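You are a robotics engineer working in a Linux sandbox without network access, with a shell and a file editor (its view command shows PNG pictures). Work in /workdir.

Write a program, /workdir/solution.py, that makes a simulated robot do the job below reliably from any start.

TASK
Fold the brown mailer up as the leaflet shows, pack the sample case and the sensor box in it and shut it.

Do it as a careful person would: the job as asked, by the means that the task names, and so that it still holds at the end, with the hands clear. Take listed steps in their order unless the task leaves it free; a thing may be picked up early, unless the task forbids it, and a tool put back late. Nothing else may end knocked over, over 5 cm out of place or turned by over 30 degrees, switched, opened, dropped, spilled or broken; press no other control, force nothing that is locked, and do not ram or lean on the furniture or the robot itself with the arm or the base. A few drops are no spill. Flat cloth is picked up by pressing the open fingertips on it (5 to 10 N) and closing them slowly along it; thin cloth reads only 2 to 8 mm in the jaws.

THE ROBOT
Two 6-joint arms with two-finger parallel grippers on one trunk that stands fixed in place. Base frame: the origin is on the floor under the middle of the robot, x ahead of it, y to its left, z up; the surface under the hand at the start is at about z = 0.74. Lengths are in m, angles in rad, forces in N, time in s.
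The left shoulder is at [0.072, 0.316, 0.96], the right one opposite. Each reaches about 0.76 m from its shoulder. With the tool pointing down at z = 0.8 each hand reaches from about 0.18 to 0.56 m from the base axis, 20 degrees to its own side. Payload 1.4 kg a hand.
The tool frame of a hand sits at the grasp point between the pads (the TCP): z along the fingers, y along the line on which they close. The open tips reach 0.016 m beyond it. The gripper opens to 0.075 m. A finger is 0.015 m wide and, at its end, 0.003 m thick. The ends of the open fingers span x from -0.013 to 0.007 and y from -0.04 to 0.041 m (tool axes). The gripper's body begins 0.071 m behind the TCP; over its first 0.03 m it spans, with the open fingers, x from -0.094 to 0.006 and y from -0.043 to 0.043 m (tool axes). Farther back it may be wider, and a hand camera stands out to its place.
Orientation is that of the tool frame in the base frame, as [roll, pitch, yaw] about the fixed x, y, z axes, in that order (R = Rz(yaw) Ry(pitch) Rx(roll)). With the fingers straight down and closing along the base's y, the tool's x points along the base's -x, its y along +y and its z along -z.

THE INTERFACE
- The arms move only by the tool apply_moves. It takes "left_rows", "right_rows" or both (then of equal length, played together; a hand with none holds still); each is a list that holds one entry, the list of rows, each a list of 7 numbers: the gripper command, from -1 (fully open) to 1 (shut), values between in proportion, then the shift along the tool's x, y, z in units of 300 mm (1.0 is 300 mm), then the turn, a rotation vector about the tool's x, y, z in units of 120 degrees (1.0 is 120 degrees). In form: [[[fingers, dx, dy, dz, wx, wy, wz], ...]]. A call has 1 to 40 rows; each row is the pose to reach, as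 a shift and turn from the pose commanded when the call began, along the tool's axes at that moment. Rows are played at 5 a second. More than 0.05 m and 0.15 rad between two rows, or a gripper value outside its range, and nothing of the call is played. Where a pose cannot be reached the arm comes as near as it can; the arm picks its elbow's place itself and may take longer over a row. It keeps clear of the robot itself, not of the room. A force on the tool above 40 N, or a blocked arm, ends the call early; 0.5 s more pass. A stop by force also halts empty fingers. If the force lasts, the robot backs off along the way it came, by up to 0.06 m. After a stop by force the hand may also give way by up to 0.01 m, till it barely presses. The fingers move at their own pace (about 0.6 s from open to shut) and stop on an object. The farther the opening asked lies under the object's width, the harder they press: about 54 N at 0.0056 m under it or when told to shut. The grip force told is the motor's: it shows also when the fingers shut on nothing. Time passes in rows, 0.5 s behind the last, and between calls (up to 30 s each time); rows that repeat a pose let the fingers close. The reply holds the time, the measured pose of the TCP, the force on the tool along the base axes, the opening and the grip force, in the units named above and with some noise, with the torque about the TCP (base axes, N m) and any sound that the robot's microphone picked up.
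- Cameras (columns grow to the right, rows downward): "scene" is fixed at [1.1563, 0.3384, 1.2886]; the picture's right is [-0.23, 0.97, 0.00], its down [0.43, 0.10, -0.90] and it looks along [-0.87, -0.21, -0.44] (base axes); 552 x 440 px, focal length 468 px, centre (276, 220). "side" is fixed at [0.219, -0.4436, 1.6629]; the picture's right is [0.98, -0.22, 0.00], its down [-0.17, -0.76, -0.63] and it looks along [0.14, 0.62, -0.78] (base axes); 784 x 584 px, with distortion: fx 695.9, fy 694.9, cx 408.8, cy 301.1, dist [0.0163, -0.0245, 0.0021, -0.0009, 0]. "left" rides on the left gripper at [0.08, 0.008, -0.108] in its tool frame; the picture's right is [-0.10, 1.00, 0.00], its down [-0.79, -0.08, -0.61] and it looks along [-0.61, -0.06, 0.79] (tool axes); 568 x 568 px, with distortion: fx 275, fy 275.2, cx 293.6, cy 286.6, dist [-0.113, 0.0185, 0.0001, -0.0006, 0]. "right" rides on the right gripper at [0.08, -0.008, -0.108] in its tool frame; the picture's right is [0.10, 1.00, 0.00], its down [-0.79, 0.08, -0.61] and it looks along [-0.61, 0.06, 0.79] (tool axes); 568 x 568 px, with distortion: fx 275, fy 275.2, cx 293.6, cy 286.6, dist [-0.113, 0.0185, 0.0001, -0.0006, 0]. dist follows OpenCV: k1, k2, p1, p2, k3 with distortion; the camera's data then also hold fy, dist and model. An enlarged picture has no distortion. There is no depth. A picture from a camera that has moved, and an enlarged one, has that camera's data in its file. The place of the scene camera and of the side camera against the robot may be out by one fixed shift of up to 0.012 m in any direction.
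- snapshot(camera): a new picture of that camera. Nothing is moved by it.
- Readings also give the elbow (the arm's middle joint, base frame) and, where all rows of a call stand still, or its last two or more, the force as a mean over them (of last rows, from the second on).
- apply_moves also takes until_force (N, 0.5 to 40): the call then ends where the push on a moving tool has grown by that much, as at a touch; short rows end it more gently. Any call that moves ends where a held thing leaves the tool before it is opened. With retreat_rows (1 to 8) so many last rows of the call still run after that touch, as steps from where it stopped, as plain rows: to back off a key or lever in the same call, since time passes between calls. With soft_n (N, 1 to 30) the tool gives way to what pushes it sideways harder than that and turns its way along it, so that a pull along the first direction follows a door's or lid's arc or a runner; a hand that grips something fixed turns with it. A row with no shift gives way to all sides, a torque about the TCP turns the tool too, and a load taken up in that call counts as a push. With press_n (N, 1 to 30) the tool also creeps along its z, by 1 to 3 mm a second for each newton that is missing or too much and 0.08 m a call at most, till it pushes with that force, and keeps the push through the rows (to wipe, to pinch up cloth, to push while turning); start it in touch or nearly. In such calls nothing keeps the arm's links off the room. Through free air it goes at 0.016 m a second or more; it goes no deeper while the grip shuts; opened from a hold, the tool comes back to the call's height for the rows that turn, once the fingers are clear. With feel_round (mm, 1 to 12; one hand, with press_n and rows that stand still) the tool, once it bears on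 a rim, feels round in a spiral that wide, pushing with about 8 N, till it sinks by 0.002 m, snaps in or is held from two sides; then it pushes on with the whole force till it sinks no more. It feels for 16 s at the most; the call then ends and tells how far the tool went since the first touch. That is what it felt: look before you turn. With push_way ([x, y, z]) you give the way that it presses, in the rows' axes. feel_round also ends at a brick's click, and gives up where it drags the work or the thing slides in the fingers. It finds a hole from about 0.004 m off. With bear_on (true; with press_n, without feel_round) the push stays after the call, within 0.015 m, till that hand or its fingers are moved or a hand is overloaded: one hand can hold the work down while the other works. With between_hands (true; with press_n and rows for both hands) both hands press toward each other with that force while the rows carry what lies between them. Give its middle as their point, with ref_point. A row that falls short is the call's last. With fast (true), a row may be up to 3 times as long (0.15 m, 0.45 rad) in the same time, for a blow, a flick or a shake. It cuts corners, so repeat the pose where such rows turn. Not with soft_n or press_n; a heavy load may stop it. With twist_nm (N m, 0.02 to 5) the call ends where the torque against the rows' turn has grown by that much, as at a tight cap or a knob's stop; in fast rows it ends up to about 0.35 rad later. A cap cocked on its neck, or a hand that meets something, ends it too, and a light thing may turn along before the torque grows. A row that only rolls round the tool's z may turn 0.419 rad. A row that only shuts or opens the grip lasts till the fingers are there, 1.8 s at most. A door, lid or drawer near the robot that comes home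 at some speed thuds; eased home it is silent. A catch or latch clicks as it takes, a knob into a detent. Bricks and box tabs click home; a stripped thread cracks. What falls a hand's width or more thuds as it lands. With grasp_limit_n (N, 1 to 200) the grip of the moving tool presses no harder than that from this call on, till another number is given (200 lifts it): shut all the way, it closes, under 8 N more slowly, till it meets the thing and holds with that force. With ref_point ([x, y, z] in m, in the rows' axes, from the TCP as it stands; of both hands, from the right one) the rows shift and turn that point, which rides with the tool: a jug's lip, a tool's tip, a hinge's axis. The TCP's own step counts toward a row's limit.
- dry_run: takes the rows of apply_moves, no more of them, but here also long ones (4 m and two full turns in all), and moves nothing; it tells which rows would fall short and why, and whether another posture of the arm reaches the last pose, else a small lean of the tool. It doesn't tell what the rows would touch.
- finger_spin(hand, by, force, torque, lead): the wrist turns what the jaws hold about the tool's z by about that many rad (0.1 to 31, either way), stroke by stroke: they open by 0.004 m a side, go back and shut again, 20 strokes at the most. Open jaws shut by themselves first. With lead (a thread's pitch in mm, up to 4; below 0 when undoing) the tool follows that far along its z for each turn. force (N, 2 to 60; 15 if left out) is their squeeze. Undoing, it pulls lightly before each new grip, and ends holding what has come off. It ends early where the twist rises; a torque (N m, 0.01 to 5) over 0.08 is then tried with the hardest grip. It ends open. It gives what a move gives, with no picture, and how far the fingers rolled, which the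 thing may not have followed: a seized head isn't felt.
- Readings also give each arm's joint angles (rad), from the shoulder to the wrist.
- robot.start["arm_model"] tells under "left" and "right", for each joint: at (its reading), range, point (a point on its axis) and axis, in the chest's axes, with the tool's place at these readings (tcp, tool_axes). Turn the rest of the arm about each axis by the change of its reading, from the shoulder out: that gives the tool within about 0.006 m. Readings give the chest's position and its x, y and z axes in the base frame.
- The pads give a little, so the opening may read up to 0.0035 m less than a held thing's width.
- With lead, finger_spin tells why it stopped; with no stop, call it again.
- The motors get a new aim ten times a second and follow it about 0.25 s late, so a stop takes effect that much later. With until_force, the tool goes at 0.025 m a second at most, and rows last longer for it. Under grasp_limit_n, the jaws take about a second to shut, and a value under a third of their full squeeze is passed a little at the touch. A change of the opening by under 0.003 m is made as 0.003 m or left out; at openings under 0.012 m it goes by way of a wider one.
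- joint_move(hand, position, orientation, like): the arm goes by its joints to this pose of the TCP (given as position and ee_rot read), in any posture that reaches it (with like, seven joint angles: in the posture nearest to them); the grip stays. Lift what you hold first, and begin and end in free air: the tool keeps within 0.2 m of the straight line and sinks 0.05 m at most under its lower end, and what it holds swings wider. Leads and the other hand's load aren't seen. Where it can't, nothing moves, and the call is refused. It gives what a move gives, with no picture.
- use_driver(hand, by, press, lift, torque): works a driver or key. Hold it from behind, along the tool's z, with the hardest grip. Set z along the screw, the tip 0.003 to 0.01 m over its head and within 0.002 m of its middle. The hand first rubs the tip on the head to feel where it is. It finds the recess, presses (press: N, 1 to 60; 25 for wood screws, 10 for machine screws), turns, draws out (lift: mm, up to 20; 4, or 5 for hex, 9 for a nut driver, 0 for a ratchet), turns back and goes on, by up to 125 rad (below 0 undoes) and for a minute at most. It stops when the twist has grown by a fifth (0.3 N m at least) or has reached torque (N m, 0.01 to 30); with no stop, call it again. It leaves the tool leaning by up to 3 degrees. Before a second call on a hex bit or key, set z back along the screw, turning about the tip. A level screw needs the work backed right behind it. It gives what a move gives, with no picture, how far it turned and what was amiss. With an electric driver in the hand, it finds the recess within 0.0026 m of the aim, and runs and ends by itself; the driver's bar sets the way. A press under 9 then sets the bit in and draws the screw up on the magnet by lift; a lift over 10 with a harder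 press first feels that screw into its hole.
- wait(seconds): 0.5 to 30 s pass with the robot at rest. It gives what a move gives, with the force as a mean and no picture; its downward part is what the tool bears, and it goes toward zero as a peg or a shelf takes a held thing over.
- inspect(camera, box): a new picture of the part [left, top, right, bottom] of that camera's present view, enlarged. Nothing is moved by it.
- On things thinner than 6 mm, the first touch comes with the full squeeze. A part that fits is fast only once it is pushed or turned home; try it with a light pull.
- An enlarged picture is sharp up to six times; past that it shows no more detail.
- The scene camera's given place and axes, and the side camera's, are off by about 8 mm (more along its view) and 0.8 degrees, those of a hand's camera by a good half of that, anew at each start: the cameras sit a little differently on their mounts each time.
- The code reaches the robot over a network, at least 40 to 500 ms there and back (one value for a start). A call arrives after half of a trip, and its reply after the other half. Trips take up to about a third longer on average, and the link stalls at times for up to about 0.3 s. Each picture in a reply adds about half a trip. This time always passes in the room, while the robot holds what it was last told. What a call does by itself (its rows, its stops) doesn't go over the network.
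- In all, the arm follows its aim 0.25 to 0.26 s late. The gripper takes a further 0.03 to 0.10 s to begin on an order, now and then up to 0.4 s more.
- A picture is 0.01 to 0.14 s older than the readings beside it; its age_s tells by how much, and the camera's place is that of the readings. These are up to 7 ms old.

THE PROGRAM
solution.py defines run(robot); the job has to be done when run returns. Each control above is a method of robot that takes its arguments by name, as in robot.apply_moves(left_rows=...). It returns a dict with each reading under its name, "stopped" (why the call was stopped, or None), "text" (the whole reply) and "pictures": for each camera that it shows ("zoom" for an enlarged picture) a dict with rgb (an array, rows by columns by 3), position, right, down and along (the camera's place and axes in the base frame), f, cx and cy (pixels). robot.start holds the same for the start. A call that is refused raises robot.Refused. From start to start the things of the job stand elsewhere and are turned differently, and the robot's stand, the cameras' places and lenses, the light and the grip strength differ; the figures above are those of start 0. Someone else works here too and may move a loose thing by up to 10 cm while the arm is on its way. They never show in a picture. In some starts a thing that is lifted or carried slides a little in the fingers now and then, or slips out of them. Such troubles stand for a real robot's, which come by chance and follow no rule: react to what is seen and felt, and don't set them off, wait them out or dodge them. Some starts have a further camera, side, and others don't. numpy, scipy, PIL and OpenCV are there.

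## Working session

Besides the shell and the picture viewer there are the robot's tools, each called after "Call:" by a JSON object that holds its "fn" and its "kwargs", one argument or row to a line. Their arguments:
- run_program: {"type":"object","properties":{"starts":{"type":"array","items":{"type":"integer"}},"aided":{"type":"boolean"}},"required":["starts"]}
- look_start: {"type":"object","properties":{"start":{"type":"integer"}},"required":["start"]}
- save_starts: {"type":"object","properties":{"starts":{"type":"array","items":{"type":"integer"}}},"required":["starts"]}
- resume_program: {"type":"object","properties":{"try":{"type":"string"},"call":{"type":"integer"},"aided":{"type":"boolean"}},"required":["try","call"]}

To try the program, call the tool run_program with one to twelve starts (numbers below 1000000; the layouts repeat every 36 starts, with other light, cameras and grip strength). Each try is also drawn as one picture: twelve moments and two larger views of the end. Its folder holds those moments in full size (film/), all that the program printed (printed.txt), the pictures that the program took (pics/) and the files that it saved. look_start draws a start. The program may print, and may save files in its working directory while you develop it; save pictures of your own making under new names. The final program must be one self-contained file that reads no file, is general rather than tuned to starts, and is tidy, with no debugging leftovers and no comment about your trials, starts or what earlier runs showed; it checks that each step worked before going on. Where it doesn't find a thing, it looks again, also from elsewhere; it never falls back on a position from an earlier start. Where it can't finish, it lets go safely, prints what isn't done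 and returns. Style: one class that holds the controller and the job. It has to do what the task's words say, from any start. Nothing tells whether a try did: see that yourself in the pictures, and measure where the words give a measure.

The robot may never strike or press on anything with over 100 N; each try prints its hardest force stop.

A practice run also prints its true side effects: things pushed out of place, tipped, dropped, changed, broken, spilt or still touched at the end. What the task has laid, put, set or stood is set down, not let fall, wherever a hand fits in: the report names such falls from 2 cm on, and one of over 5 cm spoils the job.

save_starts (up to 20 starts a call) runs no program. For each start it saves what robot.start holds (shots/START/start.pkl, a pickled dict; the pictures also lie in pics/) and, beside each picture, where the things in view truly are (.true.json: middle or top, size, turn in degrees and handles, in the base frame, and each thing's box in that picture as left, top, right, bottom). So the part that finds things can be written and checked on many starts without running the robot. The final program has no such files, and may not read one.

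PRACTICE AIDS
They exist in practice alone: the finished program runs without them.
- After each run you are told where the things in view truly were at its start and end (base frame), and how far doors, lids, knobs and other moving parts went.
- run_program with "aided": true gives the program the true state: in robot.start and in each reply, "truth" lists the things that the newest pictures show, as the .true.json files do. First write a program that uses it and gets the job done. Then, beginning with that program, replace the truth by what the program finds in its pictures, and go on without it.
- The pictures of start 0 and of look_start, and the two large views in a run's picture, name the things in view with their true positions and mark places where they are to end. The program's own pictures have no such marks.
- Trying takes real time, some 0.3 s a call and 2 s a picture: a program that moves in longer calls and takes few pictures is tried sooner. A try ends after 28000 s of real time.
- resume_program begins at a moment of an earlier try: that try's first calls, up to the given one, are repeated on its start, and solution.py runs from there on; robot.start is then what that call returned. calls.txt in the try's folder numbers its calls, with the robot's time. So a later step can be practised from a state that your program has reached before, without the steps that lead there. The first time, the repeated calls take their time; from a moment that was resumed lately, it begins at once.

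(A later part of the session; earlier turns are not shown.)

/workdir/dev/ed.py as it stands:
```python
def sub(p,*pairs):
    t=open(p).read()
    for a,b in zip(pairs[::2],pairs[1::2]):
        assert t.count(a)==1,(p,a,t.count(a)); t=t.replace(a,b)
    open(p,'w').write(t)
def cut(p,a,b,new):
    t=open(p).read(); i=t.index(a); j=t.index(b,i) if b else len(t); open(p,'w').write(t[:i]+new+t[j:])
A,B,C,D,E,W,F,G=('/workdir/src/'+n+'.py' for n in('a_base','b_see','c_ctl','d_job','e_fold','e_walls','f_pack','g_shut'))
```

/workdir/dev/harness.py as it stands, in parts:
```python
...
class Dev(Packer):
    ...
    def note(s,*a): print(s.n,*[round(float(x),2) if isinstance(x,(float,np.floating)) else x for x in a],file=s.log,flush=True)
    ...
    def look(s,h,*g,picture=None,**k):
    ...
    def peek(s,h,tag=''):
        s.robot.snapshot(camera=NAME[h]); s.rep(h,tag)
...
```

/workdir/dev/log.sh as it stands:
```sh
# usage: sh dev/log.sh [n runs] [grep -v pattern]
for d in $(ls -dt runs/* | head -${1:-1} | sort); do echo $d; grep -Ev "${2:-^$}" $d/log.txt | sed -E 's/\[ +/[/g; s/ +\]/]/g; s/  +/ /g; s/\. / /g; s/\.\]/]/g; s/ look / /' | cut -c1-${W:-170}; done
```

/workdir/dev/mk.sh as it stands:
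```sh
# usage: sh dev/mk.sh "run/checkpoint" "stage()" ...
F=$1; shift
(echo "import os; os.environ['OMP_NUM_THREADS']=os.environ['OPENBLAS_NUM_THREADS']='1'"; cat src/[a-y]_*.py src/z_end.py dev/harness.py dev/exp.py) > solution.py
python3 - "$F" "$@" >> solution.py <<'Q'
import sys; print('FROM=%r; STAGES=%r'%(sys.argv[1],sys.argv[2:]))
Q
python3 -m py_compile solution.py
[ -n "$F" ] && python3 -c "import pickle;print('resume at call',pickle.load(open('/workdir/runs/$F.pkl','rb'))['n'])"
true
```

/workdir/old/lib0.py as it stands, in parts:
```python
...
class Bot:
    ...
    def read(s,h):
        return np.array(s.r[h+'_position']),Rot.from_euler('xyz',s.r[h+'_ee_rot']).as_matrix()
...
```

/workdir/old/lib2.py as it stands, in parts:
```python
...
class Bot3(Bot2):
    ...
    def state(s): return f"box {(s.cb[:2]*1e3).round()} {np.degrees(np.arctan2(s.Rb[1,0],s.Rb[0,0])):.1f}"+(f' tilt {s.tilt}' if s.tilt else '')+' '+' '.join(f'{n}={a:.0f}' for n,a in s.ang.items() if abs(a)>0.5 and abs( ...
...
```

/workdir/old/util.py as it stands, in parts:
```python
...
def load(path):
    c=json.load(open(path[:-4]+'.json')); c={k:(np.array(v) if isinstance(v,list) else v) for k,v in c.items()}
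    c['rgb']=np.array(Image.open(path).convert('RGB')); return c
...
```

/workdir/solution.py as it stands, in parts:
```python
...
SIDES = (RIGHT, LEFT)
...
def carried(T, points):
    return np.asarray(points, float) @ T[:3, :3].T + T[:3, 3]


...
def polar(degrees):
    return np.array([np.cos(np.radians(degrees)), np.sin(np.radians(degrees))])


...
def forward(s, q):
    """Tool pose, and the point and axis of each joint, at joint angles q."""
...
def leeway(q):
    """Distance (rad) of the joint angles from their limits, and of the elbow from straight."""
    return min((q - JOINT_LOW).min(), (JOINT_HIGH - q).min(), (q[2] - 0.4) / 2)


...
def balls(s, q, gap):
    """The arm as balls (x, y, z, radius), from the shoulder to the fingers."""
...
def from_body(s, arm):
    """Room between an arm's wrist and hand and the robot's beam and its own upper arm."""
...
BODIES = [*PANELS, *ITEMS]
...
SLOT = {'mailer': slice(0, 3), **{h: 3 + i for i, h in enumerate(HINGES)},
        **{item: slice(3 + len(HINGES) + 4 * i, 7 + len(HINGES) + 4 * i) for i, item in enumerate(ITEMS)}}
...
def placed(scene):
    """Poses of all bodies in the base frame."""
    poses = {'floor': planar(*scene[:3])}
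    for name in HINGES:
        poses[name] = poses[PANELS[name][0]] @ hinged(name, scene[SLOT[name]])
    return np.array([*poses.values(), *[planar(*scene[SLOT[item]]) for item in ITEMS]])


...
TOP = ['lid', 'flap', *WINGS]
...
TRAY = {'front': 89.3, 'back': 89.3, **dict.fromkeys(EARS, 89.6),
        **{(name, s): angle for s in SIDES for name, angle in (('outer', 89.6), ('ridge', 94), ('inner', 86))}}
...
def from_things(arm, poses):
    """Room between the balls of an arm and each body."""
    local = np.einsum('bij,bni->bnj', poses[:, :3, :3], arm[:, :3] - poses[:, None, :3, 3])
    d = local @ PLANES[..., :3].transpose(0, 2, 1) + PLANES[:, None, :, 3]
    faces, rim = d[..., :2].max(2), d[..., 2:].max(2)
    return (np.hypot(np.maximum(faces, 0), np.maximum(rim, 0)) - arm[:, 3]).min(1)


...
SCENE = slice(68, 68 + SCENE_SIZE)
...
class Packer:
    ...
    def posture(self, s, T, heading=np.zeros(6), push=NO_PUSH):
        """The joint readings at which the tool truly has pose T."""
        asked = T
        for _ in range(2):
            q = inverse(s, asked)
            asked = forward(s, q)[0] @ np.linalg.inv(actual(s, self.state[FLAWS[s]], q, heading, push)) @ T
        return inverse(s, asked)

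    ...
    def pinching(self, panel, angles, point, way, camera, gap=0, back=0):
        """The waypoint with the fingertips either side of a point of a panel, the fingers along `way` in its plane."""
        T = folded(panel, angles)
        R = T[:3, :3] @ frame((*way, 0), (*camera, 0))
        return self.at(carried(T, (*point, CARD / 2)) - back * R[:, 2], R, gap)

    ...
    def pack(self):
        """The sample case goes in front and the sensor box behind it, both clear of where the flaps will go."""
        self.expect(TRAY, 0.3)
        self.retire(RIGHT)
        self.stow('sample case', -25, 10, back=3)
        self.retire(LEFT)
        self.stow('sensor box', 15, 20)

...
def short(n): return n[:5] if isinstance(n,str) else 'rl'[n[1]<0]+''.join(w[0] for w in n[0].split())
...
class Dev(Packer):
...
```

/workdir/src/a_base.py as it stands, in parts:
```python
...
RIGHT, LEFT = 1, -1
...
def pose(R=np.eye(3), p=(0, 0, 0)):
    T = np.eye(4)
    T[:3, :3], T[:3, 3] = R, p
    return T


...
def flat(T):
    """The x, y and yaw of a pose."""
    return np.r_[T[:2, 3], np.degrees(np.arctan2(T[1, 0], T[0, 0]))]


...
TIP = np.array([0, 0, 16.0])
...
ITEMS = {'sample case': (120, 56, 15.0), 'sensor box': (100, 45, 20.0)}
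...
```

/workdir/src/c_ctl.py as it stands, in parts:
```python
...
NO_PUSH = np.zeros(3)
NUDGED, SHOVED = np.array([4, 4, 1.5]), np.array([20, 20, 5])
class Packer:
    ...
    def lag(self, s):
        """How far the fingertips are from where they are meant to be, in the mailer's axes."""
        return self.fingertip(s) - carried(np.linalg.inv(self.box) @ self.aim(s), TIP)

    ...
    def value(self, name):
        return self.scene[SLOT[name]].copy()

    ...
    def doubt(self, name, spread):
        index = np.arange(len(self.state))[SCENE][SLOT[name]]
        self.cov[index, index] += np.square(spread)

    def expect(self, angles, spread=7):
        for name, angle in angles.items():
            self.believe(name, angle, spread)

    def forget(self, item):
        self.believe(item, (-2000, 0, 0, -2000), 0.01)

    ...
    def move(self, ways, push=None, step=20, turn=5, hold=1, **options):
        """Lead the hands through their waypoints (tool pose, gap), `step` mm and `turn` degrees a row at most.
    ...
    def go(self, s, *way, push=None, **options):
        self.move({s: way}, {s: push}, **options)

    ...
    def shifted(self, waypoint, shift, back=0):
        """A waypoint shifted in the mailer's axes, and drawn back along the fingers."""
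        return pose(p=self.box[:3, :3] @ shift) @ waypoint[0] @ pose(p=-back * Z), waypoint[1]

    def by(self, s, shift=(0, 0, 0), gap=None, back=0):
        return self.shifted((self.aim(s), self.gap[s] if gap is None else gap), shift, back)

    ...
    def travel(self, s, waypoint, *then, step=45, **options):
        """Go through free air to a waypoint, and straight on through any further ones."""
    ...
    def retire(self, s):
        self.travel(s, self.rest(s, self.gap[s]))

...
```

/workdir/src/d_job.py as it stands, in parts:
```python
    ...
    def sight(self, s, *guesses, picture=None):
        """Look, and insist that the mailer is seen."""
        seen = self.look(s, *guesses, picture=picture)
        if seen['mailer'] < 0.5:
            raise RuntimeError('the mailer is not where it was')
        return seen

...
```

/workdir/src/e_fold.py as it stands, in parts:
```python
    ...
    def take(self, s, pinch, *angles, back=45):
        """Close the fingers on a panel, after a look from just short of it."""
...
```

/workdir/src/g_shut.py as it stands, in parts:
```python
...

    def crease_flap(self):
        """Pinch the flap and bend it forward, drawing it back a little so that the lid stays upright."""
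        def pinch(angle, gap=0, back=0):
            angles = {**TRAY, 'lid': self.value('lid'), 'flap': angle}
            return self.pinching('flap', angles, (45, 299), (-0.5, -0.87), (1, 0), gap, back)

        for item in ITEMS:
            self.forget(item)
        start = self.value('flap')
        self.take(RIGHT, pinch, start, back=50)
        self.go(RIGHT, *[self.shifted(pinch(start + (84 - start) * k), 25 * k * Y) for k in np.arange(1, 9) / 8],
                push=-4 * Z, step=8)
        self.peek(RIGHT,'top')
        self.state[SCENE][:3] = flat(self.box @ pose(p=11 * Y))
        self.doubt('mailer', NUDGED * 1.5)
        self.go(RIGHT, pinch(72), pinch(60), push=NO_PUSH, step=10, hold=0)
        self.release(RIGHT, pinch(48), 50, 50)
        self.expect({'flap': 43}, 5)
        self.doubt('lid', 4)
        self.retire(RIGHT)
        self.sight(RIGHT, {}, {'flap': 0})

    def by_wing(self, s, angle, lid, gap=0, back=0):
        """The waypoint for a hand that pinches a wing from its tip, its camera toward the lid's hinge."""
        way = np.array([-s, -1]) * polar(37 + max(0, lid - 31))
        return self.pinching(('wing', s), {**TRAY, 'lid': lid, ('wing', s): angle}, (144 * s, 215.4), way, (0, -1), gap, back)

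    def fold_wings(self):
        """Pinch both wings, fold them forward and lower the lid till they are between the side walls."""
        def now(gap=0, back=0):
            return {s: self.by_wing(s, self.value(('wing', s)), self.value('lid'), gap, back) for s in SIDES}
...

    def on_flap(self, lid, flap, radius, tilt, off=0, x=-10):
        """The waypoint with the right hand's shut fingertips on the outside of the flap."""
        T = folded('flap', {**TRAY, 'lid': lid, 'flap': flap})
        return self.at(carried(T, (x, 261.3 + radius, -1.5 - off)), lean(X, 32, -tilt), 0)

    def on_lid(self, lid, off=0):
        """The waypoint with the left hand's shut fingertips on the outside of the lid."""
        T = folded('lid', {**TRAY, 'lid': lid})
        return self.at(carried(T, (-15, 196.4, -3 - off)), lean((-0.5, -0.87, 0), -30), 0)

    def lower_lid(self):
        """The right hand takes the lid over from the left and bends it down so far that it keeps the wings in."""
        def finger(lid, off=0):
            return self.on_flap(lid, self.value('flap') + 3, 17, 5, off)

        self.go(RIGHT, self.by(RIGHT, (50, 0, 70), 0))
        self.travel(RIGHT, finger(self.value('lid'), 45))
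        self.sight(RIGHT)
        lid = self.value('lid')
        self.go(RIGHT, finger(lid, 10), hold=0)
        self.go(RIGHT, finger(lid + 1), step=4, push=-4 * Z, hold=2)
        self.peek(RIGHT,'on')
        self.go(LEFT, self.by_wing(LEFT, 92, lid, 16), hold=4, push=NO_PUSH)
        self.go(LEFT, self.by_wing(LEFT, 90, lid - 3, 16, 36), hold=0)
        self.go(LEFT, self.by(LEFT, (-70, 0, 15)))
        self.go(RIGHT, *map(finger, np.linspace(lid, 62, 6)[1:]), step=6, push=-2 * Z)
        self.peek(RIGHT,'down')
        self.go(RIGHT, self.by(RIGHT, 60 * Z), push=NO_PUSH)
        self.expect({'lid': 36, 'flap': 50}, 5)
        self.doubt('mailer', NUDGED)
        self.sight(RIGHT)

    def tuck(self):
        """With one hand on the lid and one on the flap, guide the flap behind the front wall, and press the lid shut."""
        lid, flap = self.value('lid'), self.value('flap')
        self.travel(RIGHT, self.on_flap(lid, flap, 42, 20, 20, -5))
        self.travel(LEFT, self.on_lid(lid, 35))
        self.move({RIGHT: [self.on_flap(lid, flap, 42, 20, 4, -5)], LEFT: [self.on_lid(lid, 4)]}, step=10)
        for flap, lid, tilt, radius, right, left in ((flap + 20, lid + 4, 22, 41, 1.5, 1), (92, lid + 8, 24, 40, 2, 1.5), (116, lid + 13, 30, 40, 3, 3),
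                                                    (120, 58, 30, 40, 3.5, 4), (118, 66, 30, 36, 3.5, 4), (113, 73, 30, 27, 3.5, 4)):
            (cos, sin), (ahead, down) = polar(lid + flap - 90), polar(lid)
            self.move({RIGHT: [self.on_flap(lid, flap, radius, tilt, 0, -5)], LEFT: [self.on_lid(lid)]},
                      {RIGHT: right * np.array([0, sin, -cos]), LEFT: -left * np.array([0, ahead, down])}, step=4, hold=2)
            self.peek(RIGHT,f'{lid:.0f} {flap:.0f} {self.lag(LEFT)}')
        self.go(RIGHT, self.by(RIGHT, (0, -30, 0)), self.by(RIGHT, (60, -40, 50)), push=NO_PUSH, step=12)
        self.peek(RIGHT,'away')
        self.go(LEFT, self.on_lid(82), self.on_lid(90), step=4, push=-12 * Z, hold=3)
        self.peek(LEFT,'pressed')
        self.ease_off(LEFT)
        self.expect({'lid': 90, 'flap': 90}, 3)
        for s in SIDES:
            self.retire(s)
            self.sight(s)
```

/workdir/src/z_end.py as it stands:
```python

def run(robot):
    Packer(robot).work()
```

View /workdir/tmp/a.png

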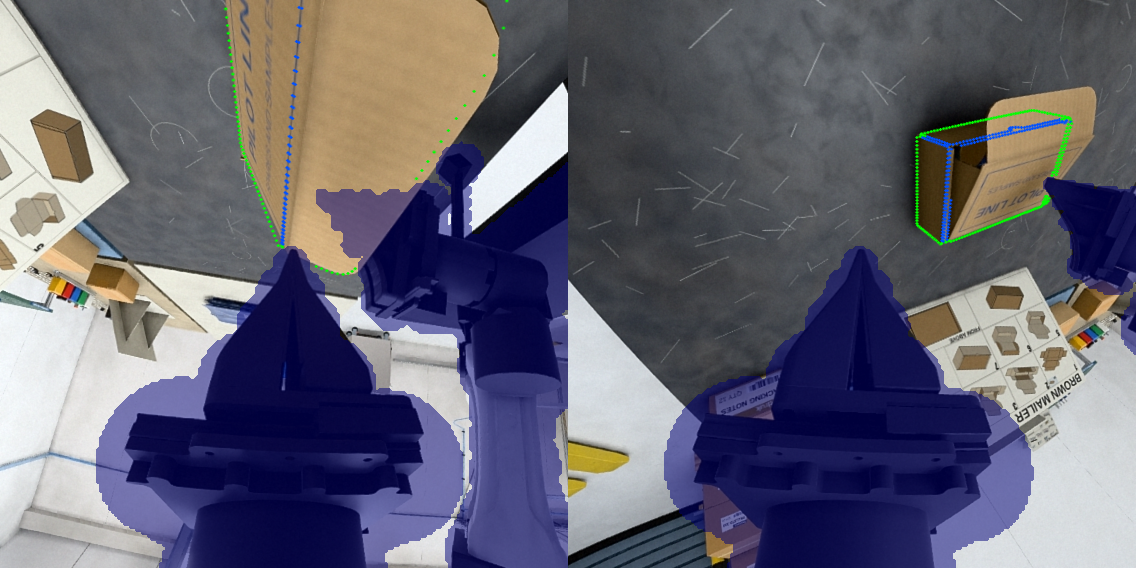

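```bash
cd /workdir; cat > tmp/t.py <<'E'
import pickle,sys
exec(open('/workdir/solution.py').read())
b=Dev.__new__(Dev); b.__dict__.update(pickle.load(open('/workdir/runs/094_start34/pack.pkl','rb')))
for n in TOP: b.state[SCENE][SLOT[n]]=0
def clear(s,w,skip):
    q=b.posture(s,w[0]); arm=balls(s,q,w[1]); arm[:,:3]=carried(w[0]@np.linalg.inv(forward(s,q)[0]),arm[:,:3]); d=from_things(arm,placed(b.scene))
    k=min((x,short(n)) for n,x in zip(BODIES,d) if n not in skip); return '%.0f%s'%k
for X_ in (366,385):
 b.state[SCENE][:3]=X_,0,-90
 for g in (10,20,30,40):
  for flip in SIDES:
    out=[]
    for a in (0,30,60,90,110,130):
        b.state[SCENE][SLOT['flap']]=a
        w=b.pinching('flap',{**TRAY,'lid':0,'flap':a},(70,297),-polar(g),(0,-flip),2); q=b.posture(1,w[0])
        out.append('%4.0f/%3.0f/%-7s'%(300*leeway(q),from_body(1,balls(1,q,2)),clear(1,w,['flap'])))
    print(X_,g,flip,*out)
E
python3 tmp/t.py
```

```text
366 10 1   60/245/30rw      83/206/29rw     103/131/30lid    -53/ 66/30lid   -163/ 52/27lid   -230/ 73/9rw    
366 10 -1  -30/226/-1rw      21/170/-4rw      77/142/-3rw      18/120/-1rw     -65/117/-4rw    -140/142/-10rw  
366 20 1  109/241/31rw     144/214/30rw     116/135/31lid    -73/ 47/30lid   -217/ 25/27lid   -291/ 53/8ro    
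366 20 -1   51/232/7rw       69/190/5rw      105/153/7rw       -6/103/1rw     -122/ 97/-1rw    -215/120/-5rw   
366 30 1  161/239/31rw     209/213/30rw     110/142/31lid    -89/ 35/31lid   -256/  3/28lid   -327/ 35/-8rr   
366 30 -1   73/229/21lid     81/212/17rw     110/146/13rw     -31/ 84/12rw    -170/ 74/3rw     -268/ 95/-5rw   
366 40 1  167/240/31rw     264/215/31rw     113/149/31lid    -94/ 31/31lid   -281/-14/28lid   -349/ 21/0ri    
366 40 -1   76/227/27lid     80/212/27lid    107/143/27rw     -55/ 60/21rw    -215/ 45/16rw    -311/ 70/-2ro   
385 10 1   58/252/30rw      81/219/29rw      99/143/30lid    -36/ 82/30lid   -143/ 71/27lid   -210/ 92/9rw    
385 10 -1  -22/235/-1rw      26/179/-4rw      76/150/-3rw      34/137/-1rw     -50/136/-4rw    -124/161/-10rw  
385 20 1  107/247/31rw     140/224/30rw     138/145/31lid    -55/ 60/30lid   -194/ 44/27lid   -269/ 72/8ro    
385 20 -1   56/240/7rw       73/197/5rw      107/163/7rw       10/120/1rw     -104/116/-1rw    -197/139/-5rw   
385 30 1  160/245/31rw     204/223/30rw     130/149/31lid    -70/ 44/31lid   -231/ 21/28lid   -305/ 54/-8rr   
385 30 -1   76/235/21lid     85/218/17rw     112/159/13rw     -15/101/12rw    -150/ 93/3rw     -248/114/-5rw   
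385 40 1  150/246/31rw     254/224/31rw     131/156/31lid    -77/ 36/31lid   -256/  4/28lid   -328/ 40/0ri    
385 40 -1   80/234/27lid     84/222/27lid    109/155/27rw     -38/ 75/21rw    -193/ 64/16rw    -290/ 89/-2ro   
```

```bash
cd /workdir; python3 - <<'E'
exec(open('dev/ed.py').read())
cut(G,"    def crease_flap","    def by_wing",'''    def crease_flap(self):
        """Pinch the flap and bend it forward, then open the fingers and bend it on with the upper one."""
        def pinch(angle, gap=0, back=0):
            angles = {**TRAY, 'lid': self.value('lid'), 'flap': angle}
            return self.pinching('flap', angles, (45, 299), (-0.5, -0.87), (1, 0), gap, back)

        def upper(angle, gap):
            T, _ = pinch(75)
            return pose(T[:3, :3], carried(pinch(angle)[0], TIP) - T[:3, :3] @ (TIP + np.sign(T[2, 1]) * gap / 2 * Y)), gap

        for item in ITEMS:
            self.forget(item)
        start = self.value('flap')
        self.take(RIGHT, pinch, start, back=50)
        self.go(RIGHT, *[self.shifted(pinch(start + (80 - start) * k), 12 * k * Y) for k in np.arange(1, 9) / 8],
                push=-4 * Z, step=8)
        self.peek(RIGHT,'top')
        self.state[SCENE][:3] = flat(self.box @ pose(p=6 * Y))
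        self.doubt('mailer', NUDGED * 1.5)
        self.go(RIGHT, upper(80, 20), upper(80, 40), upper(80, 60), push=-3 * Z, step=12, hold=0)
        self.go(RIGHT, *[upper(angle, 60) for angle in (100, 120, 140)], push=(0, 1, -3.5), step=6, hold=2)
        self.peek(RIGHT,'bent')
        self.go(RIGHT, upper(100, 60), upper(50, 60), push=NO_PUSH, step=10, hold=0)
        self.go(RIGHT, self.by(RIGHT, back=50))
        self.expect({'flap': 65}, 5)
        self.doubt('lid', 4)
        self.retire(RIGHT)
        self.sight(RIGHT, {}, {'flap': 40}, {'flap': 0})

''')
sub(G,"finger(self.value('lid'), 45))\n        self.sight(RIGHT)","self.shifted(finger(self.value('lid'), 35), 75 * X))\n        self.sight(RIGHT)",
"self.go(RIGHT, finger(lid, 10), hold=0)","self.go(RIGHT, finger(lid, 25), finger(lid, 10), hold=0)",
"self.value('flap') + 3, 17, 5, off)","self.value('flap') + 5, 15, 10, off, -10)",
"self.by(RIGHT, 60 * Z), push=NO_PUSH)\n        self.expect({'lid': 36, 'flap': 50}, 5)","self.by(RIGHT, 50 * Z), self.by(RIGHT, (75, 0, 60)), push=NO_PUSH)\n        self.expect({'lid': 36, 'flap': 66}, 5)",
"off=0, x=-10):","off=0, x=35):","(-15, 196.4, -3 - off)","(25, 176.4, -3 - off)")
cut(G,"        lid, flap = self.value('lid'), self.value('flap')\n        self.travel(RIGHT, self.on_flap","        self.peek(RIGHT,'away')",'''        lid, flap = self.value('lid'), self.value('flap')
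        self.travel(RIGHT, self.on_flap(lid, flap, 42, 20, 20))
        self.travel(LEFT, self.on_lid(lid, 35))
        self.move({RIGHT: [self.on_flap(lid, flap, 42, 20, 4)], LEFT: [self.on_lid(lid, 4)]}, step=10)
        for flap, lid, tilt, radius, right, left in ((92, lid + 6, 24, 40, 1.5, 2), (116, lid + 12, 30, 40, 2.5, 3.5),
                                                    (120, 58, 30, 40, 3, 4.5), (118, 66, 30, 36, 3, 5), (113, 73, 30, 27, 3, 5)):
            (cos, sin), (ahead, down) = polar(lid + flap - 90), polar(lid)
            self.move({RIGHT: [self.on_flap(lid, flap, radius, tilt)], LEFT: [self.on_lid(lid)]},
                      {RIGHT: right * np.array([0, sin, -cos]), LEFT: -left * np.array([0, ahead, down])}, step=4, hold=2)
            self.note(f'want {lid:.0f} {flap:.0f}',self.lag(RIGHT),self.lag(LEFT))
            keep=self.state.copy(),self.cov.copy()
            self.expect({'lid':lid,'flap':flap},8); self.doubt('mailer',NUDGED); self.told.update(lid=0,flap=0); self.look(RIGHT,{},{'flap':flap-15})
            self.state,self.cov=keep
        self.go(RIGHT, self.by(RIGHT, (0, -30, 0)), self.by(RIGHT, (60, -40, 50)), push=NO_PUSH, step=12)
''')
sub(G,"self.go(LEFT, self.on_lid(82), self.on_lid(90), step=4, push=-12 * Z, hold=3)","self.go(LEFT, self.on_lid(82), self.on_lid(90), step=4, push=-18 * Z, hold=3)")
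E
sh dev/mk.sh 094_start34/pack "crease_flap()" "fold_wings()" "lower_lid()" "tuck()"
```

```text
resume at call 359
```

Call:
{"fn": "resume_program", "kwargs": {
  "try": "094_start34",
  "call": 359,
  "aided": true
}}

```text
start 34: the program ran to its end; ended at 902 s after 63 calls; force stops 0; side effects: none; picture: runs/095_start34/film.png
truly, at the start (base frame, m): brown mailer middle [0.372, 0.141, 0.741], turned -177.0 degrees; sample case middle [0.402, 0.397, 0.749], turned -155.0 degrees; brown mailer inside top [0.372, 0.137, 0.743], turned -177.0 degrees; sensor box middle [0.594, -0.283, 0.75], turned 33.0 degrees; brown mailer front wall middle [0.366, 0.24, 0.741], turned to 0.0 degrees (shut 90.0, open 0.0); brown mailer right front ear middle [0.231, 0.231, 0.741], turned to -0.0 degrees (shut 90.0, open 0.0); brown mailer right outer wall middle [0.231, 0.133, 0.741], turned to -0.0 degrees (shut 90.0, open 0.0); brown mailer right wall top middle [0.195, 0.131, 0.741], turned to -0.0 degrees (shut 90.0, open 0.0); brown mailer left front ear middle [0.501, 0.246, 0.741], turned to -0.0 degrees (shut 90.0, open 0.0); brown mailer back wall middle [0.377, 0.042, 0.741], turned to -0.0 degrees (shut 90.0, open 0.0); brown mailer left outer wall middle [0.513, 0.149, 0.741], turned to 0.0 degrees (shut 90.0, open 0.0); brown mailer right inner wall middle [0.16, 0.129, 0.741], turned to -0.0 degrees (shut 90.0, open 0.0); brown mailer right back ear middle [0.243, 0.036, 0.741], turned to 0.0 degrees (shut 90.0, open 0.0); brown mailer left wall top middle [0.548, 0.151, 0.741], turned to 0.0 degrees (shut 90.0, open 0.0); brown mailer left back ear middle [0.512, 0.051, 0.741], turned to 0.0 degrees (shut 90.0, open 0.0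); brown mailer left inner wall middle [0.584, 0.153, 0.741], turned to 0.0 degrees (shut 90.0, open 0.0)
truly, at the end (base frame, m): brown mailer middle [0.428, 0.004, 0.741], turned -84.0 degrees; sample case middle [0.396, 0.006, 0.752], turned 96.0 degrees; brown mailer inside top [0.432, 0.005, 0.743], turned -84.0 degrees; sensor box middle [0.467, 0.007, 0.753], turned 96.0 degrees; brown mailer left wall top middle [0.417, 0.109, 0.806], turned to 93.1 degrees (shut 90.0, open 0.0); brown mailer right wall top middle [0.439, -0.1, 0.806], turned to 93.4 degrees (shut 90.0, open 0.0); brown mailer left lid wing middle [0.412, 0.101, 0.805], turned to 88.6 degrees (shut 90.0, open 0.0); brown mailer right lid wing middle [0.432, -0.093, 0.805], turned to 88.6 degrees (shut 90.0, open 0.0); brown mailer left outer wall middle [0.416, 0.112, 0.774], turned to 89.6 degrees (shut 90.0, open 0.0); brown mailer right outer wall middle [0.439, -0.103, 0.774], turned to 89.6 degrees (shut 90.0, open 0.0); brown mailer right inner wall middle [0.438, -0.096, 0.774], turned to 85.9 degrees (shut 90.0, open 0.0); brown mailer tuck flap middle [0.342, -0.004, 0.842], turned to 32.3 degrees (shut 90.0, open 0.0); brown mailer lid middle [0.431, 0.005, 0.828], turned to 69.9 degrees (shut 90.0, open 0.0); brown mailer front wall middle [0.361, -0.002, 0.774], turned to 89.7 degrees (shut 90.0, open 0.0); brown mailer back wall middle [0.493, 0.011, 0.774], turned to 91.2 degrees (shut 90.0, open 0.0)
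truly, parts that move: brown mailer front wall turns from 90 (shut) to 0 (open) degrees: 0 at the start, 0 to 89.7 on the way, 89.7 at the end; brown mailer right front ear turns from 90 (shut) to 0 (open) degrees: -0 at the start, -0 to 89.6 on the way, 89.6 at the end; brown mailer right outer wall turns from 90 (shut) to 0 (open) degrees: -0 at the start, -0 to 89.6 on the way, 89.6 at the end; brown mailer right wall top turns from 90 (shut) to 0 (open) degrees: -0 at the start, -0 to 93.5 on the way, 93.4 at the end; brown mailer left front ear turns from 90 (shut) to 0 (open) degrees: -0 at the start, -0 to 89.6 on the way, 89.6 at the end; brown mailer back wall turns from 90 (shut) to 0 (open) degrees: -0 at the start, -0 to 91.2 on the way, 91.2 at the end; brown mailer left outer wall turns from 90 (shut) to 0 (open) degrees: 0 at the start, 0 to 89.6 on the way, 89.6 at the end; brown mailer right inner wall turns from 90 (shut) to 0 (open) degrees: -0 at the start, -0 to 85.9 on the way, 85.9 at the end
_'))
                     ~~~~^^^^^^^^^
  File "<string>", line 1, in <module>
  File "solution.py", line 1899, in tuck
    self.sight(s)
    ~~~~~~~~~~^^^
  File "solution.py", line 1028, in sight
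    raise RuntimeError('the mailer is not where it was')
RuntimeError: the mailer is not where it was
```

```bash
cd /workdir; W=150 sh dev/log.sh 1 "CHECK|File|~~"
```

```text
runs/095_start34
359 == crease_flap()
359 TIGHT ['right'] {'limit': -65}
361 r 0.61 d[1 2.2 -0.1] box[367.1 -3.3 -91.8] e[0.1 0.7 -0.8]
363 pinch r err [1.1 -0.3 -4] gap 2.0
365 top r err [-0.7 -1.3 -2] gap 2.0 box[367 -3 -91] flap:81
368 bent r err [-2 9.6 28.7] gap 60.8 flap:79
373 r 0.89 d[0.1 2.6 0] box[367.5 -3.5 -91.2] e[0.5 -0.5 -0.2] lid=1(0.5) flap=43(0.9)
373 == fold_wings()
376 r 0.81 d[2 0 -0.1] box[367.8 -1.5 -91.3] e[0.8 1.5 -0.3]
377 l 0.85 d[-3.5 -2.7 -0.4] box[369.4 -3.8 -91.6] e[2.4 -0.8 -0.6]
379 pinch r err [1.3 -0.9 -3.2] gap 2.0
379 pinch l err [1.1 -0.5 -1.6] gap 2.0
381 folded r err [1.5 1.1 -4.2] gap 2.0 box[411 0 -90] rw:94 lw:94
383 lowered r err [1.5 1.1 -1.6] gap 2.0 box[409 0 -90] lid:29 rw:93 lw:94
383 TIGHT ['right'] {'limit': 9}
384 TIGHT ['right'] {'limit': 9}
385 == lower_lid()
388 r 0.65 d[1.9 1.6 0.2] box[409.1 1.9 -90.6] e[0.1 0.9 -0.6] lid=31(0.7) rw=84(0.4) lw=90!94(-)
391 on r err [3.6 0.6 1.6] gap 0.0 flap:53 lw:94
396 down r err [4.4 -0.2 -1.2] gap 0.0 lid:62 flap:50 rw:88
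398 r 0.68 d[1 -1.1 0.2] box[409.7 3.5 -90.1] e[0.7 2.5 -0.1] lid=37(0.8) flap=57!42(0.4) rw=84!87(0.4)
398 == tuck()
399 TIGHT ['left'] {'limit': -71}
403 want 43 92 [-0.3 0.9 -0.2] [-4.5 -8.3 3.6]
404 r 0.45 d[-1.8 1.4 0.2] box[407.7 2.8 -89] e[-0.3 0.8 -1] lid=47!59(0.7) flap=90!42(0.2) rw=84!88(0.1)
405 want 49 116 [0.4 7.2 3.7] [-4 -10.5 -2.2]
406 r 0.33 d[0 0 0] box[409.7 3.5 -90.1] e[-17.3 -1.5 -6.1] lid=49!67(-) flap=116!42(-) rw=84!88(-)
407 want 58 120 [1.3 6.1 2.2] [-4.1 -9.6 -8]
408 r 0.29 d[0 0 0] box[409.7 3.5 -90.1] e[-17.3 -1.5 -6.1] lid=58!76(-) flap=120!42(-) rw=84!89(-)
409 want 66 118 [0.6 14.1 6.6] [-4.8 -7.5 -9.9]
410 r 0.24 d[0 0 0] box[409.7 3.5 -90.1] e[-18.3 -1.5 -6.1] lid=66!81(-) flap=118!42(-) rw=84!89(-)
411 want 73 113 [1.4 14.2 7] [-5 -5.5 -9.8]
412 r 0.27 d[0 0 0] box[409.7 3.5 -90.1] e[-18.3 -1.5 -6.1] lid=73!86(-) flap=113!42(-) rw=84!89(-)
414 away r err [-1.4 0.4 2.8] gap 0.0 box[428 5 -84] lid:86 flap:42 rw:89
416 pressed l err [-4.6 -4.4 -0.1] gap 0.0 lid:87 flap:30 rw:89
420 r 0.52 d[-6 -49.9 0] box[430.2 3.8 -84.2] e[2.2 -0.2 -0.2] lid=91!70(0.7) flap=90!32(0.3) rw=84!89(-)
422 l 0.49 d[-1.5 -0.6 0] box[430.4 2.4 -84.3] e[2.4 -1.6 -0.3] lid=91!70(0.8) flap=90!32(0.3) rw=84!89(-)
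422 Traceback (most recent call last):
 b.note('==',st); eval('b.'+st); b.save(''.join(c for c in st if c.isalnum() or c in '-_'))
 self.sight(s)
 raise RuntimeError('the mailer is not where it was')
RuntimeError: the mailer is not where it was
```

```bash
cd /workdir; python3 - <<'E'
import cv2,glob,numpy as np
a=sorted(glob.glob('/workdir/runs/095_start34/pics/*right.png')); print([f[-13:-10] for f in a])
cv2.imwrite('tmp/a.png',cv2.resize(np.hstack([cv2.imread(f) for f in a[1:3]]),None,fx=.8,fy=.8))
E
grep -n "^36[5-9]" runs/095_start34/calls.txt | cut -c1-200
```

```text
['411', '414', '418', '421', '426', '429', '435', '437', '442', '445', '450', '452', '459', '461', '463', '465', '467', '469', '475']
365:365 789.5 s snapshot
366:366 791.0 s apply_moves
367:367 793.9 s apply_moves
368:368 794.0 s snapshot
369:369 796.1 s apply_moves
```

View /workdir/tmp/a.png

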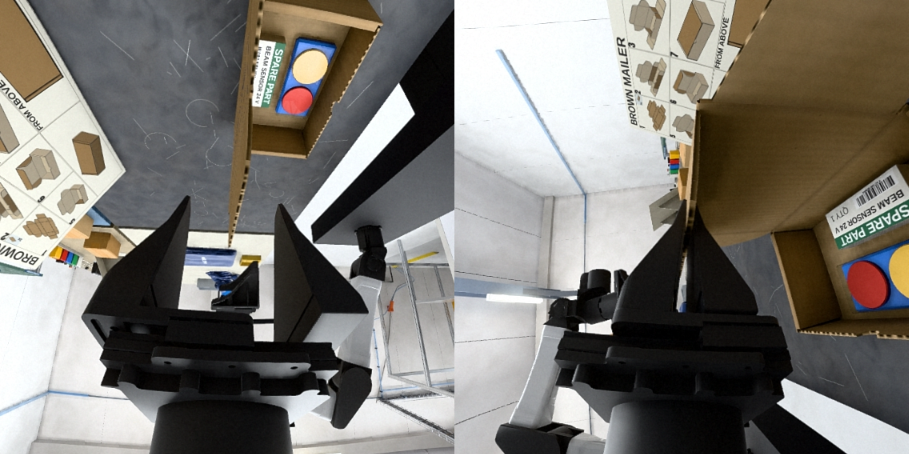

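```bash
cd /workdir; python3 - <<'E'
import cv2,glob,numpy as np
a=sorted(glob.glob('/workdir/runs/095_start34/pics/*right.png'))
cv2.imwrite('tmp/a.png',cv2.imread(a[3])[60:420,100:500])
E
```

```text
(no output)
```

View /workdir/tmp/a.png

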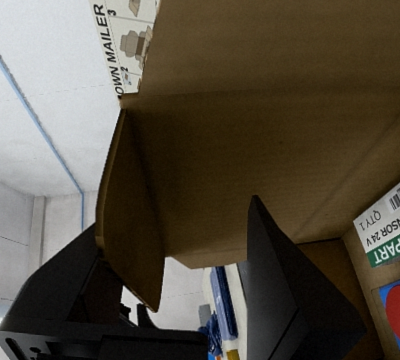

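```bash
cd /workdir && wc -l src/*.py dev/*.py dev/*.sh && cat src/g_shut.py && cat dev/mk.sh dev/log.sh
```

```text
   326 src/a_base.py
   262 src/b_see.py
   397 src/c_ctl.py
   253 src/d_job.py
   248 src/e_fold.py
   214 src/e_walls.py
    80 src/f_pack.py
   118 src/g_shut.py
     3 src/z_end.py
     8 dev/ed.py
     0 dev/exp.py
    48 dev/fake.py
    85 dev/harness.py
    35 dev/vis.py
     2 dev/log.sh
     9 dev/mk.sh
  2088 total

    # ------------------------------------------------------------ the lid

    def crease_flap(self):
        """Pinch the flap and bend it forward, then open the fingers and bend it on with the upper one."""
        def pinch(angle, gap=0, back=0):
            angles = {**TRAY, 'lid': self.value('lid'), 'flap': angle}
            return self.pinching('flap', angles, (45, 299), (-0.5, -0.87), (1, 0), gap, back)

        def upper(angle, gap):
            T, _ = pinch(75)
            return pose(T[:3, :3], carried(pinch(angle)[0], TIP) - T[:3, :3] @ (TIP + np.sign(T[2, 1]) * gap / 2 * Y)), gap

        for item in ITEMS:
            self.forget(item)
        start = self.value('flap')
        self.take(RIGHT, pinch, start, back=50)
        self.go(RIGHT, *[self.shifted(pinch(start + (80 - start) * k), 12 * k * Y) for k in np.arange(1, 9) / 8],
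                push=-4 * Z, step=8)
        self.peek(RIGHT,'top')
        self.state[SCENE][:3] = flat(self.box @ pose(p=6 * Y))
        self.doubt('mailer', NUDGED * 1.5)
        self.go(RIGHT, upper(80, 20), upper(80, 40), upper(80, 60), push=-3 * Z, step=12, hold=0)
        self.go(RIGHT, *[upper(angle, 60) for angle in (100, 120, 140)], push=(0, 1, -3.5), step=6, hold=2)
        self.peek(RIGHT,'bent')
        self.go(RIGHT, upper(100, 60), upper(50, 60), push=NO_PUSH, step=10, hold=0)
        self.go(RIGHT, self.by(RIGHT, back=50))
        self.expect({'flap': 65}, 5)
        self.doubt('lid', 4)
        self.retire(RIGHT)
        self.sight(RIGHT, {}, {'flap': 40}, {'flap': 0})

    def by_wing(self, s, angle, lid, gap=0, back=0):
        """The waypoint for a hand that pinches a wing from its tip, its camera toward the lid's hinge."""
        way = np.array([-s, -1]) * polar(37 + max(0, lid - 31))
        return self.pinching(('wing', s), {**TRAY, 'lid': lid, ('wing', s): angle}, (144 * s, 215.4), way, (0, -1), gap, back)

    def fold_wings(self):
        """Pinch both wings, fold them forward and lower the lid till they are between the side walls."""
        def now(gap=0, back=0):
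            return {s: self.by_wing(s, self.value(('wing', s)), self.value('lid'), gap, back) for s in SIDES}

        self.approach(now(50, 45))
        self.doubt('mailer', NUDGED / 2)
        for s in SIDES:
            self.sight(s)
        self.move({s: [waypoint] for s, waypoint in now(50).items()}, step=12, hold=0)
        self.move({s: [waypoint] for s, waypoint in now().items()}, hold=4)
        for s in SIDES:
            self.rep(s,'pinch')
            self.check_pinch(s)
        stops = {s: np.linspace((self.value(('wing', s)), self.value('lid')), (94, 0), 10)[1:] for s in SIDES}
        self.haul({s: [self.by_wing(s, *stop) for stop in stops[s]] for s in SIDES}, self.toward(410, 9), step=8)
        self.peek(RIGHT,'folded')
        self.move({s: [self.by_wing(s, 94, lid) for lid in range(7, 36, 7)] for s in SIDES},
                  dict.fromkeys(SIDES, -2 * Z), step=6)
        self.peek(RIGHT,'lowered')
        self.go(RIGHT, self.by_wing(RIGHT, 91, 35, 14), hold=4, push=NO_PUSH)
        self.go(RIGHT, self.by_wing(RIGHT, 89, 32, 14, 36))
        self.expect({'lid': 31, **dict.fromkeys(WINGS, 90)}, 4)
        self.doubt('flap', 4)

    def on_flap(self, lid, flap, radius, tilt, off=0, x=35):
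        """The waypoint with the right hand's shut fingertips on the outside of the flap."""
        T = folded('flap', {**TRAY, 'lid': lid, 'flap': flap})
        return self.at(carried(T, (x, 261.3 + radius, -1.5 - off)), lean(X, 32, -tilt), 0)

    def on_lid(self, lid, off=0):
        """The waypoint with the left hand's shut fingertips on the outside of the lid."""
        T = folded('lid', {**TRAY, 'lid': lid})
        return self.at(carried(T, (25, 176.4, -3 - off)), lean((-0.5, -0.87, 0), -30), 0)

    def lower_lid(self):
        """The right hand takes the lid over from the left and bends it down so far that it keeps the wings in."""
        def finger(lid, off=0):
            return self.on_flap(lid, self.value('flap') + 5, 15, 10, off, -10)

        self.go(RIGHT, self.by(RIGHT, (50, 0, 70), 0))
        self.travel(RIGHT, self.shifted(finger(self.value('lid'), 35), 75 * X))
        self.sight(RIGHT)
        lid = self.value('lid')
        self.go(RIGHT, finger(lid, 25), finger(lid, 10), hold=0)
        self.go(RIGHT, finger(lid + 1), step=4, push=-4 * Z, hold=2)
        self.peek(RIGHT,'on')
        self.go(LEFT, self.by_wing(LEFT, 92, lid, 16), hold=4, push=NO_PUSH)
        self.go(LEFT, self.by_wing(LEFT, 90, lid - 3, 16, 36), hold=0)
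        self.go(LEFT, self.by(LEFT, (-70, 0, 15)))
        self.go(RIGHT, *map(finger, np.linspace(lid, 62, 6)[1:]), step=6, push=-2 * Z)
        self.peek(RIGHT,'down')
        self.go(RIGHT, self.by(RIGHT, 50 * Z), self.by(RIGHT, (75, 0, 60)), push=NO_PUSH)
        self.expect({'lid': 36, 'flap': 66}, 5)
        self.doubt('mailer', NUDGED)
        self.sight(RIGHT)

    def tuck(self):
        """With one hand on the lid and one on the flap, guide the flap behind the front wall, and press the lid shut."""
        lid, flap = self.value('lid'), self.value('flap')
        self.travel(RIGHT, self.on_flap(lid, flap, 42, 20, 20))
        self.travel(LEFT, self.on_lid(lid, 35))
        self.move({RIGHT: [self.on_flap(lid, flap, 42, 20, 4)], LEFT: [self.on_lid(lid, 4)]}, step=10)
        for flap, lid, tilt, radius, right, left in ((92, lid + 6, 24, 40, 1.5, 2), (116, lid + 12, 30, 40, 2.5, 3.5),
                                                    (120, 58, 30, 40, 3, 4.5), (118, 66, 30, 36, 3, 5), (113, 73, 30, 27, 3, 5)):
            (cos, sin), (ahead, down) = polar(lid + flap - 90), polar(lid)
            self.move({RIGHT: [self.on_flap(lid, flap, radius, tilt)], LEFT: [self.on_lid(lid)]},
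                      {RIGHT: right * np.array([0, sin, -cos]), LEFT: -left * np.array([0, ahead, down])}, step=4, hold=2)
            self.note(f'want {lid:.0f} {flap:.0f}',self.lag(RIGHT),self.lag(LEFT))
            keep=self.state.copy(),self.cov.copy()
            self.expect({'lid':lid,'flap':flap},8); self.doubt('mailer',NUDGED); self.told.update(lid=0,flap=0); self.look(RIGHT,{},{'flap':flap-15})
            self.state,self.cov=keep
        self.go(RIGHT, self.by(RIGHT, (0, -30, 0)), self.by(RIGHT, (60, -40, 50)), push=NO_PUSH, step=12)
        self.peek(RIGHT,'away')
        self.go(LEFT, self.on_lid(82), self.on_lid(90), step=4, push=-18 * Z, hold=3)
        self.peek(LEFT,'pressed')
        self.ease_off(LEFT)
        self.expect({'lid': 90, 'flap': 90}, 3)
        for s in SIDES:
            self.retire(s)
            self.sight(s)
# usage: sh dev/mk.sh "run/checkpoint" "stage()" ...
F=$1; shift
(echo "import os; os.environ['OMP_NUM_THREADS']=os.environ['OPENBLAS_NUM_THREADS']='1'"; cat src/[a-y]_*.py src/z_end.py dev/harness.py dev/exp.py) > solution.py
python3 - "$F" "$@" >> solution.py <<'Q'
import sys; print('FROM=%r; STAGES=%r'%(sys.argv[1],sys.argv[2:]))
Q
python3 -m py_compile solution.py
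[ -n "$F" ] && python3 -c "import pickle;print('resume at call',pickle.load(open('/workdir/runs/$F.pkl','rb'))['n'])"
true
# usage: sh dev/log.sh [n runs] [grep -v pattern]
for d in $(ls -dt runs/* | head -${1:-1} | sort); do echo $d; grep -Ev "${2:-^$}" $d/log.txt | sed -E 's/\[ +/[/g; s/ +\]/]/g; s/  +/ /g; s/\. / /g; s/\.\]/]/g; s/ look / /' | cut -c1-${W:-170}; done
```

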